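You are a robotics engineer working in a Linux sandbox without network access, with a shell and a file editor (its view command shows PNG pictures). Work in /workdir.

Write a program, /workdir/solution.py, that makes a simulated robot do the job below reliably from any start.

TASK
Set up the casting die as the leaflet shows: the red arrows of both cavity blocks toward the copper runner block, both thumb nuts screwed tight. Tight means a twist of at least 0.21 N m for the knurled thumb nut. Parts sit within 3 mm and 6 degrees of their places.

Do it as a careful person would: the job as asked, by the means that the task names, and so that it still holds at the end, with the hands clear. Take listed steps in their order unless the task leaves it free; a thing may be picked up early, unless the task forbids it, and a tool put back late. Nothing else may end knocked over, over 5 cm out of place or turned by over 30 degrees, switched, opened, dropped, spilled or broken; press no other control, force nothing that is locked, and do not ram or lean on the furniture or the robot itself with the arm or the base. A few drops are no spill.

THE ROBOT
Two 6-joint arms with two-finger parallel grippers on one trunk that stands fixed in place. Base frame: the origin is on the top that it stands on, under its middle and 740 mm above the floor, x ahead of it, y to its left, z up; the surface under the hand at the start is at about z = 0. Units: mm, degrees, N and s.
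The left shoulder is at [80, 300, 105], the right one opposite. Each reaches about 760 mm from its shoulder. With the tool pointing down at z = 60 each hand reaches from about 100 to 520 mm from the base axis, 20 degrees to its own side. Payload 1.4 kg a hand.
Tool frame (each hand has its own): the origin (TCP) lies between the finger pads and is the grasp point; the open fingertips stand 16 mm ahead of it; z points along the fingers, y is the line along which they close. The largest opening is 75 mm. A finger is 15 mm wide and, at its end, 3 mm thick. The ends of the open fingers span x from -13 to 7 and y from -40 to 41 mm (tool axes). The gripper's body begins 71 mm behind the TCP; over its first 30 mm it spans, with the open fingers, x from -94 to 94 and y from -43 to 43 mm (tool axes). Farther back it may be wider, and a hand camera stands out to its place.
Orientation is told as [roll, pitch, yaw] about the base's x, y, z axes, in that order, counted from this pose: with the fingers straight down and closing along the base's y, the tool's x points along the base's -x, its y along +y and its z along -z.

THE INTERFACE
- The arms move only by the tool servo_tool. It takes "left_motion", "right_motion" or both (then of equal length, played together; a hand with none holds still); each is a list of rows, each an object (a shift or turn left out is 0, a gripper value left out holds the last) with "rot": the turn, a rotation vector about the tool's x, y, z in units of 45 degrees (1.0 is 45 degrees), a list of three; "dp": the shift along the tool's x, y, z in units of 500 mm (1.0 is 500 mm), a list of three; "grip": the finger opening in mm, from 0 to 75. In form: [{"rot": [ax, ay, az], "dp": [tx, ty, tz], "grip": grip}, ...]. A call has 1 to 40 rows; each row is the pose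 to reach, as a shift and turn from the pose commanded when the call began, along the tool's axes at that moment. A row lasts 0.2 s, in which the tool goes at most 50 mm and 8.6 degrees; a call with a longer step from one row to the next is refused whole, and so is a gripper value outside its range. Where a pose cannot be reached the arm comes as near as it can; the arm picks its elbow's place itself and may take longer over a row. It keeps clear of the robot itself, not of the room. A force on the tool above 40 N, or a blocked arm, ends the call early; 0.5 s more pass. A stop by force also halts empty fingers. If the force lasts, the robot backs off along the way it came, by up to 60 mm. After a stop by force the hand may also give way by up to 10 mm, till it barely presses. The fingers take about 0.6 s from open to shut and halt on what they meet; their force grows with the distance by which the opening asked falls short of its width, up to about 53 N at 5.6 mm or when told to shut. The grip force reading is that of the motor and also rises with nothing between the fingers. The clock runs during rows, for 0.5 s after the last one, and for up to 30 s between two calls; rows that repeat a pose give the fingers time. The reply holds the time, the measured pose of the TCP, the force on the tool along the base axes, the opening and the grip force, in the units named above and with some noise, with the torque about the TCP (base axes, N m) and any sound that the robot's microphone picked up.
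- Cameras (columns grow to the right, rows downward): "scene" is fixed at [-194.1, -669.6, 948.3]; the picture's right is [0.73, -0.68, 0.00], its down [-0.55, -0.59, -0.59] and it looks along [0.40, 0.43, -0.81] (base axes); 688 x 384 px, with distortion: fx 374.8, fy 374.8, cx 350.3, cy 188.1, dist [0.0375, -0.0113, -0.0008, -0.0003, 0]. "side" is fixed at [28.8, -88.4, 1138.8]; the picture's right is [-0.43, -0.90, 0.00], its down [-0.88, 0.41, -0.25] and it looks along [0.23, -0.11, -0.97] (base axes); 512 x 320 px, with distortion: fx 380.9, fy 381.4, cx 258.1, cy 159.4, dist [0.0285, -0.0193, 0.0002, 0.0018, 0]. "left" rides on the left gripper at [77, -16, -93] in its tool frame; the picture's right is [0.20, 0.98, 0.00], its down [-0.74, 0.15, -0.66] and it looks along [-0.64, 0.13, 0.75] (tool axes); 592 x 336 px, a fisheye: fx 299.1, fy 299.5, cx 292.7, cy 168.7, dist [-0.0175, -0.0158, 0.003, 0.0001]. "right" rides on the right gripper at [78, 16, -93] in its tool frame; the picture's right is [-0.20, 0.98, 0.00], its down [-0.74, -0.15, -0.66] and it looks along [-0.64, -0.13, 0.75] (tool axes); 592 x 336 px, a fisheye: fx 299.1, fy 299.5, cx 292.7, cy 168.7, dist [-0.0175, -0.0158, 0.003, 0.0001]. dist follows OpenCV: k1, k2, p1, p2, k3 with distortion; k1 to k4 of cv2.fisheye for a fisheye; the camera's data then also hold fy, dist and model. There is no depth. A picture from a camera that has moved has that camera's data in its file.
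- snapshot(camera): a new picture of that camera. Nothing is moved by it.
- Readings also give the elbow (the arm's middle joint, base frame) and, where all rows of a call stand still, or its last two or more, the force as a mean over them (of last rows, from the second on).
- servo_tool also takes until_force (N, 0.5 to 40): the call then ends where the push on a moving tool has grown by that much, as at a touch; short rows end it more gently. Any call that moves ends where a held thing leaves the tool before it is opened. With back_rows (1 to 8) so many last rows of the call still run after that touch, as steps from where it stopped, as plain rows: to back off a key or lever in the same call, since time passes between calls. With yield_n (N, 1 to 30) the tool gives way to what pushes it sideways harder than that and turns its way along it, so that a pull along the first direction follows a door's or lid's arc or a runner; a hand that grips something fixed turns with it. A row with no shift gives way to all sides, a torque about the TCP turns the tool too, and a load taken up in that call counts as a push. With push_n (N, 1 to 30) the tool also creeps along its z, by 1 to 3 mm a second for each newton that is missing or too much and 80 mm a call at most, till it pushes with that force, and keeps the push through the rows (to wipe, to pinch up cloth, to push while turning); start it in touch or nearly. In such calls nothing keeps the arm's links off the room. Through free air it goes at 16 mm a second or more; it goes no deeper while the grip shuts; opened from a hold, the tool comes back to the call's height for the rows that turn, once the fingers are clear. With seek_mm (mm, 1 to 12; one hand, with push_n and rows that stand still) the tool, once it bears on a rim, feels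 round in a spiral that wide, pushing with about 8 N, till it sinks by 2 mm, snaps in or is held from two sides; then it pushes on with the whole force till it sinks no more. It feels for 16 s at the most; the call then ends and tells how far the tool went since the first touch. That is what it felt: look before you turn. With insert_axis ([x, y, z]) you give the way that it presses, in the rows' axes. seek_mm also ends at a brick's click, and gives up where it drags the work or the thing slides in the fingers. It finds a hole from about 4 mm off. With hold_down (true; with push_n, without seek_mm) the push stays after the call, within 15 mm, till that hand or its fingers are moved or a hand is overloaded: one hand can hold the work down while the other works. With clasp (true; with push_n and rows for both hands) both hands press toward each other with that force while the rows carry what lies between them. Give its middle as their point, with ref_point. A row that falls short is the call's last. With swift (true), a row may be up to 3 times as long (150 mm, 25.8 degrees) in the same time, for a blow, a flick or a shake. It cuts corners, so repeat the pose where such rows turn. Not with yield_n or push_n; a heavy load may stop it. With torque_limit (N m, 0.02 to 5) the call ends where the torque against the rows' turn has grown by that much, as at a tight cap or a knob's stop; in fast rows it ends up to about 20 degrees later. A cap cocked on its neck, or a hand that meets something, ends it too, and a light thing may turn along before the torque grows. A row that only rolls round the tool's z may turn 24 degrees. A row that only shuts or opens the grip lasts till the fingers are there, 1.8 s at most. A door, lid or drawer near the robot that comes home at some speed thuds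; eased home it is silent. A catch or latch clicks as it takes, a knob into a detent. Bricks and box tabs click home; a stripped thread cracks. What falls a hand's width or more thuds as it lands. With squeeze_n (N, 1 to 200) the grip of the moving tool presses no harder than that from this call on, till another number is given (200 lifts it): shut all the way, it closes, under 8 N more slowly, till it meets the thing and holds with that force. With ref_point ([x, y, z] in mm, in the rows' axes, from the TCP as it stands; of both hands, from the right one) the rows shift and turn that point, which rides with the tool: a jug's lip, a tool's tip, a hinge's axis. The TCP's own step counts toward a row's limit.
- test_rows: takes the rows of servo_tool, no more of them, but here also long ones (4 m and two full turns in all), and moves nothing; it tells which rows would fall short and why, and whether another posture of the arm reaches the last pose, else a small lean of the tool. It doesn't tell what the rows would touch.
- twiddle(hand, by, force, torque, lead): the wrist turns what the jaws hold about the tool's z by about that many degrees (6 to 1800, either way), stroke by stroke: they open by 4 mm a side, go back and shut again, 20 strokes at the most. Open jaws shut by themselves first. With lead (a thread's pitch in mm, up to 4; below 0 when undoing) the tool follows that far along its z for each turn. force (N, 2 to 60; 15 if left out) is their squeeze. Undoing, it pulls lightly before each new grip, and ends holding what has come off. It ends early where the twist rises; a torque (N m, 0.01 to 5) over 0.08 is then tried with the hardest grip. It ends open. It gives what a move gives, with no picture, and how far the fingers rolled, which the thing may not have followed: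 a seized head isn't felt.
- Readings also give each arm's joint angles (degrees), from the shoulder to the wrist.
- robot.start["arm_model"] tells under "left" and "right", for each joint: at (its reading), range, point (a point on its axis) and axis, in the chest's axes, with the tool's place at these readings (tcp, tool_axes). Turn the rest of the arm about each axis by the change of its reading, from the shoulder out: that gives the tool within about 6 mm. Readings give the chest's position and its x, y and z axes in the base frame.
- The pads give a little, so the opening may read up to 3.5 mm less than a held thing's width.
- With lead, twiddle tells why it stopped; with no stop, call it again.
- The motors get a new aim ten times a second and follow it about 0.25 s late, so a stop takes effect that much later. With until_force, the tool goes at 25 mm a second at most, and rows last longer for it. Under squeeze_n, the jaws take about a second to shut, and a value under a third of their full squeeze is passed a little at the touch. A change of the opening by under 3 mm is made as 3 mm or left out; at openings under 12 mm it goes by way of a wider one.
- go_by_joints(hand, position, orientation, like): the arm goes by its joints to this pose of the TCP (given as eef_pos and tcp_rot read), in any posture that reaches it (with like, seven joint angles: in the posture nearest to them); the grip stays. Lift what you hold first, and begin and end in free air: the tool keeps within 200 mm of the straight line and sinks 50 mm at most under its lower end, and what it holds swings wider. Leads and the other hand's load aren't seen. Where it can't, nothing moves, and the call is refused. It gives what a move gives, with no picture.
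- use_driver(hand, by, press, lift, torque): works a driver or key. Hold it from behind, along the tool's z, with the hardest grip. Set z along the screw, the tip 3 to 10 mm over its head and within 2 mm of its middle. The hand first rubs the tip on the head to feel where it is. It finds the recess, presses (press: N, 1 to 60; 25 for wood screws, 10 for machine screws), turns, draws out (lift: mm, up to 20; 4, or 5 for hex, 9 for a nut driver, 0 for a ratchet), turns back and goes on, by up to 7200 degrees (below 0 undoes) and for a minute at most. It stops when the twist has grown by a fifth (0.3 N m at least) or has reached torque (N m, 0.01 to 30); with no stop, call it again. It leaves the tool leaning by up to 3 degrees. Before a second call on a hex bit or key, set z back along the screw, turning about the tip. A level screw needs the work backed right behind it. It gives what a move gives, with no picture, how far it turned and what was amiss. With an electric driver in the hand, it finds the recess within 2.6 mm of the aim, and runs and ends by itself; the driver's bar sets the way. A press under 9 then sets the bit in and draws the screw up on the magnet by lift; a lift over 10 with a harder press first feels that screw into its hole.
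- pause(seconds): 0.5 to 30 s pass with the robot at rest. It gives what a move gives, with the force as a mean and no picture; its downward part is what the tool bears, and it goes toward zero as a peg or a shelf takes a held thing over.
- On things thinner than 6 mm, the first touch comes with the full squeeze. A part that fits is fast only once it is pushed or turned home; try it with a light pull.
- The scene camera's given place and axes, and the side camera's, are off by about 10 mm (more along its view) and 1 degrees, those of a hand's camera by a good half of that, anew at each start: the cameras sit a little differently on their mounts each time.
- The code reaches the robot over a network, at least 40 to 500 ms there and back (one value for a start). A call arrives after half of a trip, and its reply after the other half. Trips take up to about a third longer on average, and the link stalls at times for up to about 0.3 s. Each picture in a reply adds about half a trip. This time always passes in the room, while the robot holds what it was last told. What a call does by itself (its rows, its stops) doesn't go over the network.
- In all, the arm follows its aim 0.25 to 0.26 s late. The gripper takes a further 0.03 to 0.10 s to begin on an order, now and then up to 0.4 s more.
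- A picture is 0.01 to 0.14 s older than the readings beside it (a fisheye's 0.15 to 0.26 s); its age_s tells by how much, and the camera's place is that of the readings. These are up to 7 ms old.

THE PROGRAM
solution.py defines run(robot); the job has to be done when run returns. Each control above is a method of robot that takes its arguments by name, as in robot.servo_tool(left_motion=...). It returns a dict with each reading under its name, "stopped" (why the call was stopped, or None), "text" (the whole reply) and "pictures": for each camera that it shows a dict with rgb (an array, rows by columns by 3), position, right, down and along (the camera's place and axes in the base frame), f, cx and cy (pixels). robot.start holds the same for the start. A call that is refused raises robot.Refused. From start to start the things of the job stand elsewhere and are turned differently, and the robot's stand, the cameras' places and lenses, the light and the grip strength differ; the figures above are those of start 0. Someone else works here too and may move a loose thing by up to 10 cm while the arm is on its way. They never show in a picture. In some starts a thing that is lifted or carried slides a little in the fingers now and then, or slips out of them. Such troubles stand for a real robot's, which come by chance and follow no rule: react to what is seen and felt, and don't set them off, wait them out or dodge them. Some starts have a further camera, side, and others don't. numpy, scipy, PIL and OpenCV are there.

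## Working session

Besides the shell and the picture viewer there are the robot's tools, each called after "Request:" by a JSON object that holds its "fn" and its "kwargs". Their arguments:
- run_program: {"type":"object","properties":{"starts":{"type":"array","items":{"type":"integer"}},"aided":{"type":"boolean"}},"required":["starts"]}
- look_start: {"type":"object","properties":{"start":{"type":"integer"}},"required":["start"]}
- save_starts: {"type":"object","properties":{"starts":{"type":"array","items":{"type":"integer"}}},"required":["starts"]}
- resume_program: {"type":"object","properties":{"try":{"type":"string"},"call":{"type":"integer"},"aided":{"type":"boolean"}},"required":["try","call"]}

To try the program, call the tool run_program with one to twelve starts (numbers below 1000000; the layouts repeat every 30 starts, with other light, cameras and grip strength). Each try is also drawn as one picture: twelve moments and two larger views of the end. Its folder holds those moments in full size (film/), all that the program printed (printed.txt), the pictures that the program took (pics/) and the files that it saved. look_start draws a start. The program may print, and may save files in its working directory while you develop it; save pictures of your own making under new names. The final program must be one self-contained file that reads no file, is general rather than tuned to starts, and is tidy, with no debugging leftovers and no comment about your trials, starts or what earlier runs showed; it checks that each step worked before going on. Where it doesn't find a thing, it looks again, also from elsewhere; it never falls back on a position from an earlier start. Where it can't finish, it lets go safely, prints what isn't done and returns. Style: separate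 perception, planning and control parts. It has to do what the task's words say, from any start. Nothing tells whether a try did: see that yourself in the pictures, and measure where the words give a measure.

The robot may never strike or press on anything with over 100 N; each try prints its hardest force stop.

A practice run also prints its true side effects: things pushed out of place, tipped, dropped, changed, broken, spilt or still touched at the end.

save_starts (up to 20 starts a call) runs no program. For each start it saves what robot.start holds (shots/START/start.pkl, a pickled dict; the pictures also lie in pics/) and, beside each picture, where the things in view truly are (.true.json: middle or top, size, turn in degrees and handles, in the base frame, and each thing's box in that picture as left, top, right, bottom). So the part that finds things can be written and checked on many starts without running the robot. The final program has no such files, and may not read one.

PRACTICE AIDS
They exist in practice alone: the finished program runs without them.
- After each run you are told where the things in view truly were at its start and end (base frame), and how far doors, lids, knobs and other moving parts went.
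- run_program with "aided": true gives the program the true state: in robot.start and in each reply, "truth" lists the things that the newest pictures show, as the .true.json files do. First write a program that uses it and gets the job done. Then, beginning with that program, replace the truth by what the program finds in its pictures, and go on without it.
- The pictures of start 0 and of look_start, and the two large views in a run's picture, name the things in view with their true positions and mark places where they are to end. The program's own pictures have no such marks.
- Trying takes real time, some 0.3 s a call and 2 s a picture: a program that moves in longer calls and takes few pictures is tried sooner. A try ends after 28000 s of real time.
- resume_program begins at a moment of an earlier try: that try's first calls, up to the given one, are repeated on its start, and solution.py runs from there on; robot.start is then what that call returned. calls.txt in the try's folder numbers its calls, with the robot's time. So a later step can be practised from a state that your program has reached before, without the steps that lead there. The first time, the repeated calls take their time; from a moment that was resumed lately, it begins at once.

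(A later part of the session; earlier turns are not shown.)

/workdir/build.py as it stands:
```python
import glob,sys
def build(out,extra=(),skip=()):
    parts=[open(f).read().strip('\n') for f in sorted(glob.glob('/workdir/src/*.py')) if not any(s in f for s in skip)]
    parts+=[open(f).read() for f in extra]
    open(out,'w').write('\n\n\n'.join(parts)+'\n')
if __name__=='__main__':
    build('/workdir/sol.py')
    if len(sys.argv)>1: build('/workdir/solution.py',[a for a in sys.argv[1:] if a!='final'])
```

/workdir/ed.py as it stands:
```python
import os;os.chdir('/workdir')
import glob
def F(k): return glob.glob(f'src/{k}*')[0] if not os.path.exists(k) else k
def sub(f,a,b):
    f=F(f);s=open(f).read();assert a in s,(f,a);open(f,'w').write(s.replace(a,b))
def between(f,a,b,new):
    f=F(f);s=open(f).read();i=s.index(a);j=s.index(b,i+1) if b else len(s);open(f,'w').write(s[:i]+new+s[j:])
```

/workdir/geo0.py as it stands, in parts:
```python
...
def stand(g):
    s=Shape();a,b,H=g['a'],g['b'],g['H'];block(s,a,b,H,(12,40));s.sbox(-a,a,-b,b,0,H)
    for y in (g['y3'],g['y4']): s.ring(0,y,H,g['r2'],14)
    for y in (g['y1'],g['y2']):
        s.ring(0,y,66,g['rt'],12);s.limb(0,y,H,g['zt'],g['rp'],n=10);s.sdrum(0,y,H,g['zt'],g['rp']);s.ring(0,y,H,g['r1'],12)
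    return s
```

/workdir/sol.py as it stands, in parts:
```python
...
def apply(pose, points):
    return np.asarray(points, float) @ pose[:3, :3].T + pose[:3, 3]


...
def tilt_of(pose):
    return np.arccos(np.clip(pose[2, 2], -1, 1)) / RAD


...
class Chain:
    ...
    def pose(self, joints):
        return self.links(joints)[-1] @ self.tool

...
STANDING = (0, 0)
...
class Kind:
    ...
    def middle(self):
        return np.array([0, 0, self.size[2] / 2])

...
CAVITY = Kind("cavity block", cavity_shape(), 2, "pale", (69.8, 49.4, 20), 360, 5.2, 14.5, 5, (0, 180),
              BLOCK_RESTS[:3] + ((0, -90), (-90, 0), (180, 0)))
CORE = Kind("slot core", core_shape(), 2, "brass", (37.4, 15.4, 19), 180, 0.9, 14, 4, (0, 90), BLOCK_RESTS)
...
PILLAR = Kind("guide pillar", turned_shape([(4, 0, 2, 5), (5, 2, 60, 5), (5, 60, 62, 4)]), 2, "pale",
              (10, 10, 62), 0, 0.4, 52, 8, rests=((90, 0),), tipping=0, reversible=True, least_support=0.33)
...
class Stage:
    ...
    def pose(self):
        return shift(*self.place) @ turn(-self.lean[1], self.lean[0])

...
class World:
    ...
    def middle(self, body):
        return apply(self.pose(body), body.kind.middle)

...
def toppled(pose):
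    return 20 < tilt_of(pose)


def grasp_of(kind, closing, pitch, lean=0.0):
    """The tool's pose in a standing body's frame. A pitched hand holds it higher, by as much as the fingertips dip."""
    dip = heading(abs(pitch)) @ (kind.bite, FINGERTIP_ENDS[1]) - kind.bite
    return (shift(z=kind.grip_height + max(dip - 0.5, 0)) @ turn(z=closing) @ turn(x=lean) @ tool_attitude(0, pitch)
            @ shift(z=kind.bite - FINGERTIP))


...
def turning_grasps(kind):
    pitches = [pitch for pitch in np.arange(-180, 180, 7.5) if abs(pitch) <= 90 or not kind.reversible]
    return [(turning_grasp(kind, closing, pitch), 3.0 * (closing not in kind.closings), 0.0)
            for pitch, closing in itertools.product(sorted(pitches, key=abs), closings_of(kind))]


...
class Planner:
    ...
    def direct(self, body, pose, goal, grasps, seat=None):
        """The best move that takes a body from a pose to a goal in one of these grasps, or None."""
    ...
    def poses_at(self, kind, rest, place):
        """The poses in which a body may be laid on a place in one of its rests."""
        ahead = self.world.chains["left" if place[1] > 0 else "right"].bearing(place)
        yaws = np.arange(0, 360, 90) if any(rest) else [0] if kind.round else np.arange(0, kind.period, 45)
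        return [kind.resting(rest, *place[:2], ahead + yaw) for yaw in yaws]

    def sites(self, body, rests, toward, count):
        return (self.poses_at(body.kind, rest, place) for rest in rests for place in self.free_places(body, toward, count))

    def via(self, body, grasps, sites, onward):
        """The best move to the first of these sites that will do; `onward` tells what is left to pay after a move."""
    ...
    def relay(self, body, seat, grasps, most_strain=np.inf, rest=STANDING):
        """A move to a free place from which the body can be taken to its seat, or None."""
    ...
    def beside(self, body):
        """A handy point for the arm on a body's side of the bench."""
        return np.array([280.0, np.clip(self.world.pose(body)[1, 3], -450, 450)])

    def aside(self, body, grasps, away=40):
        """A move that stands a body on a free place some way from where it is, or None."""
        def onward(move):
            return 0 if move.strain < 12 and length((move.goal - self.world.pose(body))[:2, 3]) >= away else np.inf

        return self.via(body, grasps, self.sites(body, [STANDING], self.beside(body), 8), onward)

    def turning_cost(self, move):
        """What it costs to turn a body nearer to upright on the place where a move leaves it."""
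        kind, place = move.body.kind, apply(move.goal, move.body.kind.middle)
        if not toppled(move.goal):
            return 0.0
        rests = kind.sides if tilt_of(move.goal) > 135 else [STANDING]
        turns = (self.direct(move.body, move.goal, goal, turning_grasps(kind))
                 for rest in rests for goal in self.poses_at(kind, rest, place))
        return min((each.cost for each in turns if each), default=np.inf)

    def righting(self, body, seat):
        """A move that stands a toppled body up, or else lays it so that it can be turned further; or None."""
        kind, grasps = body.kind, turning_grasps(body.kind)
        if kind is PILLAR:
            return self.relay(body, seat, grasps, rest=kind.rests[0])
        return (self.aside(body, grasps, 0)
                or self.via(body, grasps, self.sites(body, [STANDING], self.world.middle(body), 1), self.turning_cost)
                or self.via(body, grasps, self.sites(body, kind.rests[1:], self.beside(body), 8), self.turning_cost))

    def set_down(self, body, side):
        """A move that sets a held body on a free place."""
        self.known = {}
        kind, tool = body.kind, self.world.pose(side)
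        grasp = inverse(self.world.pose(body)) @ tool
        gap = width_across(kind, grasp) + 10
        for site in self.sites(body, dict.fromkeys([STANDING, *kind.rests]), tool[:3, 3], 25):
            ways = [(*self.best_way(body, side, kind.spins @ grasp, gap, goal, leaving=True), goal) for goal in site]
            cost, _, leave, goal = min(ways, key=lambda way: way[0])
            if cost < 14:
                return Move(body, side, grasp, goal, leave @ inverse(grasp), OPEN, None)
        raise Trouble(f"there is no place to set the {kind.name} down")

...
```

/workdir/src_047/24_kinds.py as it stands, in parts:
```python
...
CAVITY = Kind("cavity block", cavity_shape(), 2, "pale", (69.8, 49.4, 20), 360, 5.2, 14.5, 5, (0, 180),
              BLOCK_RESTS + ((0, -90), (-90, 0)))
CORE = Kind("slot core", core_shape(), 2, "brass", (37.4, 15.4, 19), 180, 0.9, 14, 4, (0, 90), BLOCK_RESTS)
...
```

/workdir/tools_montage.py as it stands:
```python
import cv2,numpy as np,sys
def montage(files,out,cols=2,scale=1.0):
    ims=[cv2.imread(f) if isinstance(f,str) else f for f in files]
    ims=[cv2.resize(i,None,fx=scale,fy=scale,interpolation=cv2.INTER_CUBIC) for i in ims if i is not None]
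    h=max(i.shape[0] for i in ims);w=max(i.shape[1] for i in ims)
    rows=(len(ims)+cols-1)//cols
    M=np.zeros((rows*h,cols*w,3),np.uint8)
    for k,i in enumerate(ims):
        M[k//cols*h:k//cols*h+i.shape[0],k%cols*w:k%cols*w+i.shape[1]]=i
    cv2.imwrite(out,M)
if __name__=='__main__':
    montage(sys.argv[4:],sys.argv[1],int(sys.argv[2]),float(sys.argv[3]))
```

```bash
cd /workdir && cat > e4.py <<'E'
from ed import *
between('52','    def turning_cost(self','    def set_down','''    def turning_cost(self, move):
        """What it costs to turn a body nearer to upright on the place where a move leaves it."""
        kind, place = move.body.kind, apply(move.goal, move.body.kind.middle)
        if not toppled(move.goal):
            return 0.0
        turns = (self.direct(move.body, move.goal, goal, turning_grasps(kind))
                 for rest in next_rests(kind, move.goal) for goal in self.poses_at(kind, rest, place))
        return min((each.cost for each in turns if each), default=np.inf)

    def righting(self, body, seat):
        """A move that turns a toppled body nearer to upright, or else lays it so that the next move can; or None."""
        kind, grasps, rests = body.kind, turning_grasps(body.kind), next_rests(body.kind, self.world.pose(body))
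        if kind is PILLAR:
            return self.relay(body, seat, grasps, rest=kind.rests[0])
        return (self.aside(body, grasps, 0, rests)
                or self.via(body, grasps, self.sites(body, rests, self.world.middle(body), 1), lambda move: 0)
                or self.via(body, grasps, self.sites(body, kind.rests[1:], self.beside(body), 8), self.turning_cost))

''')
sub('52','''    def aside(self, body, grasps, away=40):
        """A move that stands a body on a free place''','''    def aside(self, body, grasps, away=40, rests=(STANDING,)):
        """A move that sets a body on a free place''')
sub('52','self.sites(body, [STANDING], self.beside(body), 8), onward)','self.sites(body, rests, self.beside(body), 8), onward)')
sub('52','''def grasp_of(''','''def next_rests(kind, pose):
    """The rests that one turn brings a toppled body to, on its way to stand."""
    return kind.sides if tilt_of(pose) > 135 else [STANDING]


def grasp_of(''')
sub('24','''BLOCK_RESTS[:3] + ((0, -90), (-90, 0), (180, 0)))''','''BLOCK_RESTS + ((0, -90), (-90, 0)))''')
E
python3 e4.py; python3 build.py;export OMP_NUM_THREADS=1; time timeout 570 python3 t82.py 1 2 27 38 75 76 78 7 | cut -c1-200
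```

```text
7 (180, 0) gap 8 x -10 [351. 250.] yaw 20: cor:lp8c39s10R180(17s) cor:lp30c17s4R90 cor:lp30c10s5R0 cor:lp0c9s7 21s
20 (90, 0) gap 4 x 3 [340. 247.] yaw 39: bus:lp15c52s9R90A(8s) bus:lp38c12s5R0 bus:lp0c7s5(6s) 17s
19 (180, 0) gap 2 x -58 [224.  88.] yaw 139: nut:lp38c14s5R90 nut:lp0c41s3R90 nut:lp38c21s4R0 nut:lp0c6s3 11s
24 (180, 0) gap 9 x -51 [216.   1.] yaw 174: nut:lp30c15s9R90 nut:rp38c14s5R0 nut:lp0c7s3 8s
11 (180, 0) gap 0 x 4 [225.  36.] yaw 70: nut:lp38c16s7R90 nut:rp38c14s5R0 nut:lp0c7s3 8s
7 (180, 0) gap 12 x -122 [367. 362.] yaw 60: cop:lp38c12s4R90 cop:lp38c9s4R0 cop:lp0c4s2 2s
real	0m36.734s
user	1m2.405s
sys	0m3.628s
```

```bash
cd /workdir && cat t71.py t72.py dev/x10.py | head -80
```

```text
from dev.replay import *
np.set_printoptions(precision=2,suppress=True,linewidth=220)
run,ck=sys.argv[1:3];r,(job,body)=at(run,ck);r.stop=int(sys.argv[3])
f=Eyes.trial
def g(s,si,p):
    r=f(s,si,p);print('  trial',si.kind.name,si.rest,si.middle.round(),round(si.score,2),np.round(r,2));return r
Eyes.trial=g
po=G['place_outline'];ims=[]
def h(picture,camera,colours,patch,kind,rest,floor,widest):
    o=po(picture,camera,colours,patch,kind,rest,floor,widest)
    if widest<5 and o: print('outline',patch[:,0].mean(0),cv2.contourArea(patch),o and (round(o[0],2),apply(o[1],kind.middle)))
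    if not any(p is picture for p,_ in ims): ims.append((picture,colours[kind.colour]))
    return o
G['place_outline']=h
try: job.scout.refind(body)
except End: pass
print([(b.kind.name,job.world.middle(b)) for b in job.world.of_kind(body.kind)])
montage([np.where(m[...,None],(0,255,0),p.rgb[...,::-1]).astype(np.uint8) for p,m in ims[:6]],'v/f.png',3,1)
from dev.replay import *
run,ck=sys.argv[1:3];r,(job,body)=at(run,ck);r.stop=int(sys.argv[3])
P=[];f=Scout.read
def g(s,p,*a,**k):
    P[:]=p;return f(s,p,*a,**k)
Scout.read=g
try: job.scout.refind(body)
except End: pass
b=job.world.of_kind(body.kind)[-1];E=job.scout.eyes;ims=[]
for p in P[:3]:
    E.enter(p);m=E.match(p,b);print(m.support,m.seen,m.count)
    a=show(p,[(b.kind.shape,m.view,(0,255,0))],scale=6,pad=12);ims.append(a)
H=max(len(x) for x in ims);Wd=max(x.shape[1] for x in ims);ims=[np.pad(x,((0,H-len(x)),(0,Wd-x.shape[1]),(0,0))) for x in ims]
montage(ims,'v/f.png',3,1)
import pickle
def run(robot):
    job=Job(robot);job.scout.survey();save(job,'s');W=job.world;rng=np.random.default_rng(int(abs(W.bodies[0].origin[1,3])*100));notes=[]
    order=[b for k in (NUT,WASHER,CORE,BUSH,CONE,PILLAR,COPPER,CAVITY,COVER) for b in W.of_kind(k)[:1 if k in (CAVITY,COVER) else 2]]
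    for b in order:
        try:
            pose=W.pose(b)
            if tilt_of(pose)>20 or pose[0,3]<120: continue
            m=job.planner.direct(b,pose,pose)
            if not m or m.cost>11 or job.scout.hand(m.side).arm.hampering(m.postures[0]): continue
            h=job.scout.hand(m.side);h.take(m)
            for _ in range(40):
                tool=shift(*rng.normal(0,12,2),rng.uniform(25,75))@W.pose(m.side)@turn(rng.uniform(-30,30),rng.uniform(-45,45));q=W.solve(m.side,tool,h.arm.goal)
                if q is not None and q[2]<115 and min(Space(W,job.planner.bench,m.side).room(q,OPEN,h.carried))>10: break
            else: q=h.arm.goal
            h.fly(q);h.load=None;h.arm.bear(0.);h.arm.grip(OPEN);h.sync();W.lose(b);robot.pause(seconds=1.5)
            pics=job.scout.look_round(b.origin[:3,3]);n=len(robot.log)
            save((job,b,[(p.side,p.posture,p.gap) for p in pics]),f'd{n}')
            W.bodies.append(b);W.put(b,pose)
        except Trouble as t:
            print(b.kind.name,t)
            for h in job.hands.values(): h.back_off()
```

```bash
cd /workdir && ls && wc -l src/* && cp -r src src_048pre && python3 build.py && python3 lint.py | grep -v "long\|foreign" | head
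```

```text
__pycache__
build.py
bundle0.py
dev
e1.py
e2.py
e3.py
e4.py
ed.py
geo0.py
kin0.py
lib0.py
lib1.py
lint.py
pics
res.sh
runs
shots
sol.py
solution.py
src
src_042
src_043
src_045
src_047
src_pre_planner
start0
t1.py
t10.py
t11.py
t12.py
t13.py
t14.py
t15.py
t16.py
t17.py
t18.py
t19.py
t2.py
t20.py
t21.py
t22.py
t23.py
t24.py
t25.py
t26.py
t27.py
t28.py
t29.py
t3.py
t30.py
t31.py
t32.py
t33.py
t34.py
t35.py
t36.py
t37.py
t38.py
t39.py
t4.py
t40.py
t41.py
t42.py
t43.py
t44.py
t45.py
t46.py
t47.py
t48.py
t49.py
t5.py
t50.py
t51.py
t52.py
t53.py
t54.py
t55.py
t56.py
t57.py
t58.py
t59.py
t6.py
t60.py
t61.out
t61.py
t62.py
t63.py
t64.py
t65.py
t66.py
t67.py
t68.py
t69.py
t7.py
t70.py
t71.py
t72.py
t73.py
t74.py
t75.py
t76.py
t77.py
t78.py
t79.py
t8.py
t80.out
t80.py
t81.py
t82.out
t82.py
t9.py
t_list.py
tl.py
tools_montage.py
v
vis0.py
    46 src/00_head.py
    86 src/10_geometry.py
    90 src/20_chain.py
   260 src/22_shapes.py
    82 src/24_kinds.py
    88 src/26_die.py
    97 src/30_picture.py
   131 src/32_match.py
   256 src/34_world.py
    94 src/36_finder.py
   328 src/38_eyes.py
    61 src/39_bench.py
   101 src/50_space.py
   397 src/52_planner.py
   192 src/60_arm.py
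   186 src/62_hand.py
    94 src/64_fitting.py
   134 src/66_screwing.py
   171 src/68_scout.py
   166 src/70_job.py
  3060 total
undefined set()
unused {'run'}
attrs never read {'force'}
```

```bash
cd /workdir && cat t71.py && cat dev/replay.py && cat dev/dbg.py && cat dev/noscrew.py && cat dev/rec.py
```

```text
from dev.replay import *
np.set_printoptions(precision=2,suppress=True,linewidth=220)
run,ck=sys.argv[1:3];r,(job,body)=at(run,ck);r.stop=int(sys.argv[3])
f=Eyes.trial
def g(s,si,p):
    r=f(s,si,p);print('  trial',si.kind.name,si.rest,si.middle.round(),round(si.score,2),np.round(r,2));return r
Eyes.trial=g
po=G['place_outline'];ims=[]
def h(picture,camera,colours,patch,kind,rest,floor,widest):
    o=po(picture,camera,colours,patch,kind,rest,floor,widest)
    if widest<5 and o: print('outline',patch[:,0].mean(0),cv2.contourArea(patch),o and (round(o[0],2),apply(o[1],kind.middle)))
    if not any(p is picture for p,_ in ims): ims.append((picture,colours[kind.colour]))
    return o
G['place_outline']=h
try: job.scout.refind(body)
except End: pass
print([(b.kind.name,job.world.middle(b)) for b in job.world.of_kind(body.kind)])
montage([np.where(m[...,None],(0,255,0),p.rgb[...,::-1]).astype(np.uint8) for p,m in ims[:6]],'v/f.png',3,1)
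import sys,os,glob,pickle,cv2,numpy as np
sys.path.insert(0,'/workdir')
from tools_montage import montage
G={'__name__':'solx'}
import types;M=types.ModuleType('solx');sys.modules['solx']=M;G=M.__dict__
exec(compile(open('/workdir/sol.py').read()+'\n'+open('/workdir/dev/rec.py').read(),'sol','exec'),G)
from solx import *
Body.trust=1.0;Eyes.doubted=[]
class End(BaseException): pass
class Fake:
    class Refused(Exception): pass
    def __init__(s,run):
        s.dir=glob.glob(f'/workdir/runs/{run}*')[0];s.start,s.log=pickle.load(open(s.dir+'/log.pkl','rb'));s.i=0;s.stop=10**9
        s.first=int(open(s.dir+'/printed.txt').read().split('calls ')[-1].split()[0])-len(s.log)
    def __getattr__(s,name):
        def g(**kw):
            if name=='test_rows' and (s.i>=len(s.log) or s.log[s.i][0]!=name): return {'text':'every row is in reach'}
            while name!='test_rows' and s.i<len(s.log) and s.log[s.i][0]=='test_rows': s.i+=1
            if s.i>=min(s.stop-s.first,len(s.log)): raise End()
            n,k,o=s.log[s.i];s.i+=1;assert n==name,(s.i,n,name)
            o=dict(o);o['pictures']={k:{**p,'rgb':cv2.imdecode(p['rgb'],1)} for k,p in o['pictures'].items()};return o
        return g
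def _fix(job):
    j=job[0] if isinstance(job,tuple) else job
    if hasattr(j,"steps"): j.world.steps=j.steps
    return job
def at(run,ck):
    r=Fake(run);G['_R'][0]=r;job=_fix(G["restore"](f"{r.dir}/ck_{ck}.pkl"));r.i=r.base-r.first;return r,job
def shots(run):
    """(world state before the look, picture, bodies) saved by dbg"""
    d=glob.glob(f'/workdir/runs/{run}*')[0];return sorted(glob.glob(d+'/ck_look*.pkl'),key=lambda f:int(f.split('look')[-1][:-4]))
def shot(run,n):
    r=Fake(run);G['_R'][0]=r;W,side,posture,gap,bodies=G['restore'](f'{r.dir}/ck_look{n}.pkl')
    p=r.log[n-1-r.first][2]['pictures'][side];p=Picture({**p,'rgb':cv2.imdecode(p['rgb'],1)},side,posture,gap);E=Eyes(W);E.enter(p)
    return W,E,p,bodies
def show(p,items,scale=4,crop=True,pad=25):
    im=cv2.resize(p.rgb[...,::-1].astype(np.uint8),None,fx=scale,fy=scale,interpolation=cv2.INTER_CUBIC);U=[]
    for shape,view,col,*bl in items:
        px=Edges(p,shape,view,bl[0] if bl else ()).pixels;U.append(px)
        for u in px: cv2.circle(im,tuple(np.round(((u+.5)*scale-.5)*16).astype(int).tolist()),16,col,-1,cv2.LINE_AA,4)
    if crop and len(U[0]):
        lo=((U[0].min(0)-pad).clip(0)*scale).astype(int);hi=((U[0].max(0)+pad)*scale).astype(int);im=im[lo[1]:hi[1],lo[0]:hi[0]]
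    return im
def rectify(p,view,z,xr,yr,s=10):
    g=np.stack(np.meshgrid(np.arange(-xr,xr,1/s)+.5/s,np.arange(yr,-yr,-1/s)-.5/s,[z]),-1)[:,:,0]
    im=p.sample(p.rgb,p.project(apply(view,g)),cv2.INTER_CUBIC).clip(0,255).astype(np.uint8)[...,::-1].copy()
    for x in range(-xr//5*5,xr,5):
        for y in range(-yr//5*5,yr,5): cv2.circle(im,(int((x+xr)*s),int((yr-y)*s)),1+(x%10==0 and y%10==0)+(x==0 or y==0),(0,255,0),-1)
    return im
def _wrap(cls,name,after):
    f=getattr(cls,name)
    def g(s,*a,**k):
        r=f(s,*a,**k);after(s,r,*a,**k);return r
    setattr(cls,name,g)
def _n(): return _R[0].base+len(_R[0].log)
def _fl(x): return '['+' '.join(f'{v:.1f}' for v in x)+']'
_cur=[None]
def _look(s,r,*b):
    if b: draw(s,str(_n()),b)
    L(' ',_n(),'look',sum(r.values()),'/',len(r),' '.join(_ms.get(k,'-') for k in b),'MISS' if b and not r.get(b[0]) else '',_fl(_cur[0].offset()) if _cur[0] else '',f'gap {s.arm.gap} w {s.arm.weight:.1f}')
_ms={}
def _m(s,r,p,b): _ms[b]=f'{r.support:.2f}/{r.seen:.2f}' if r else '-'
_wrap(Eyes,'match',_m)
_hl=Hand.look
def _pre(s,*b):
    f=io.BytesIO();_P(f).dump((0,(s.world,s.side,s.arm.posture,s.arm.gap,b)));open(f'ck_look{_n()+1}.pkl','wb').write(_zl.compress(f.getvalue(),1))
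    return _hl(s,*b)
import io,re
Hand.look=_pre
_wrap(Hand,'look',_look)
def _ease(s,r,*a,**k):
    if _cur[0] and 'push' in k: L('   ',_n(),'stage',_fl(_cur[0].offset()),_fl(s.arm.force))
_wrap(Hand,'ease',_ease)
def _init(s,r,*a): _cur[0]=s
_wrap(Fitting,'__init__',_init)
_take=Hand.take
def _t(s,m):
    _cur[0]=None;L(_n(),'TAKE',m.body.kind.name,m.side,'pitch',round(180-tilt_of(m.grasp)),'tilt',round(tilt_of(s.world.pose(m.body))),'ASKEW'*bool(m.askew),'cost',round(m.cost,1),round(m.strain,1),'seat' if m.seat else 'relay',_fl(s.world.pose(m.body)[:3,3]));_take(s,m)
Hand.take=_t
_wrap(Fitting,'attempt',lambda s,r,st:L('  attempt',r,_fl(st[0].lean)))
def L(*a):
    with open('trace.txt','a') as f: print(*a,file=f)
_job=[None]
def _hook(cls,name):
    f=getattr(cls,name)
    def g(s,*a,**k):
        _job[0]=s;s.planner.known={};save(s,str(_n()));return f(s,*a,**k)
    setattr(cls,name,g)
_hook(Job,'loose')
_rc=Job.recover
def _recover(s,t):
    _cur[0]=None;L(_n(),'TROUBLE',t);print('  at',_n());s.planner.known={};save((s,t),'t'+str(_n()));return _rc(s,t)
Job.recover=_recover
_wrap(Screwing,'turn',lambda s,r,p:L('   ',_n(),'turn',len(p),r and round(r,2),'h',round(s.height,1),s.arm.torque[2],s.arm.squeeze))
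_wrap(Screwing,'__init__',lambda *a:_cur.__setitem__(0,None))
_wrap(Screwing,'tighten',lambda s,r:L(_n(),'TIGHT',round(s.twist,2)))
_wrap(Hand,'put_down',lambda s,r,m:L(' ',_n(),'PUT',bool(r),_fl(m.goal[:3,3]),round(tilt_of(m.goal))))
def _found(s,r,p,strays=(),near=None,fallen=False):
    if strays: L(' ',_n(),'READ',len(p),fallen,[(b.kind.name,_fl(s.world.middle(b)),round(tilt_of(s.world.pose(b)))) for b in r])
_wrap(Scout,'read',_found)
_rf=Scout.refind
def _refind(s,b):
    _cur[0]=None;save((_job[0],b),'r'+str(_n()));return _rf(s,b)
Scout.refind=_refind
_call=Arm.call
def _c(s,*a,**k):
    _call(s,*a,**k)
    if s.reply['stopped']: L(' ',_n(),'STOPPED',s.reply['stopped'])
    m=re.search(r'out of reach.*?\((.*?)\)',s.reply['text'])
    if m: L(' ',_n(),'SHORT',m[1][:90])
    for l in s.reply['text'].split('\n'):
        if re.search('sound|heard|thud|click',l): L(' ',_n(),'SOUND',l[:90])
Arm.call=_c
Screwing.run_down=Screwing.snug=Screwing.tighten=lambda s:None
def _screw(s,seat,action):
    if action is Screwing.run_down and s.nuts[seat].at_nut: L('  sweep',len(s.nuts[seat].sweep()[0]));s.nuts[seat].leave()
Job.screw=_screw
import pickle as _pk, time as _tm, traceback as _tb, zlib as _zl, io as _io
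np.set_printoptions(precision=2,suppress=True,linewidth=200)
class _Rec:
    def __init__(s,robot):
        s._r=robot;s.start=robot.start;s.Refused=robot.Refused;s.log=[];s.base=0
    def __getattr__(s,name):
        f=getattr(s._r,name)
        def g(**kw):
            try: o=f(**kw)
            except s.Refused as e:
                s.log.append((name,kw,str(e)));raise
            c=dict(o);c['pictures']={k:{a:(b if a!='rgb' else cv2.imencode('.png',b)[1]) for a,b in p.items()} for k,p in o.get('pictures',{}).items()}
            s.log.append((name,kw,c));return o
        return g
_R=[None]
class _P(_pk.Pickler):
    def persistent_id(s,o):
        if isinstance(o,_Rec): return ('robot',0)
        if isinstance(o,Picture): return ('none',0)
        if isinstance(o,Kind): return ('g',[k for k,v in globals().items() if v is o and k.isupper()][0])
        if isinstance(o,type) and globals().get(o.__name__) is o and o.__module__==Kind.__module__: return ('g',o.__name__)
class _U(_pk.Unpickler):
    def persistent_load(s,p): return _R[0] if p[0]=='robot' else None if p[0]=='none' else globals()[p[1]]
def save(obj,name):
    n=_R[0].base+len(_R[0].log) if _R[0] else 0
    with open(f'ck_{name}.pkl','wb') as f: _P(f).dump((n,obj))
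    return n
def restore(path):
    d=open(path,'rb').read();n,obj=_U(_io.BytesIO(d if d[0]==128 else _zl.decompress(d))).load()
    if _R[0]: _R[0].base=n
    return obj
def draw(hand,name,bodies,scale=2):
    p=hand.last;im=cv2.resize(p.rgb[...,::-1].astype(np.uint8),None,fx=scale,fy=scale,interpolation=cv2.INTER_CUBIC)
    for b in bodies:
        v=hand.world.view(hand.side,b)[0]
        if v[2,3]<10: continue
        for u in Edges(p,b.kind.shape,v,hand.eyes.blockers(p,v,b.kind,b)).pixels: cv2.circle(im,tuple(np.round(((u+.5)*scale-.5)*16).astype(int).tolist()),14,(0,255,0),-1,cv2.LINE_AA,4)
    cv2.imwrite(f'my_{name}.png',im)
_run=globals().get('run')
def run(robot):
    r=_R[0]=_Rec(robot);t=_tm.process_time()
    try: _run(r)
    except Exception: _tb.print_exc()
    finally:
        _pk.dump((robot.start,r.log),open('log.pkl','wb'));print('cpu',round(_tm.process_time()-t),'calls',r.base+len(r.log))
```

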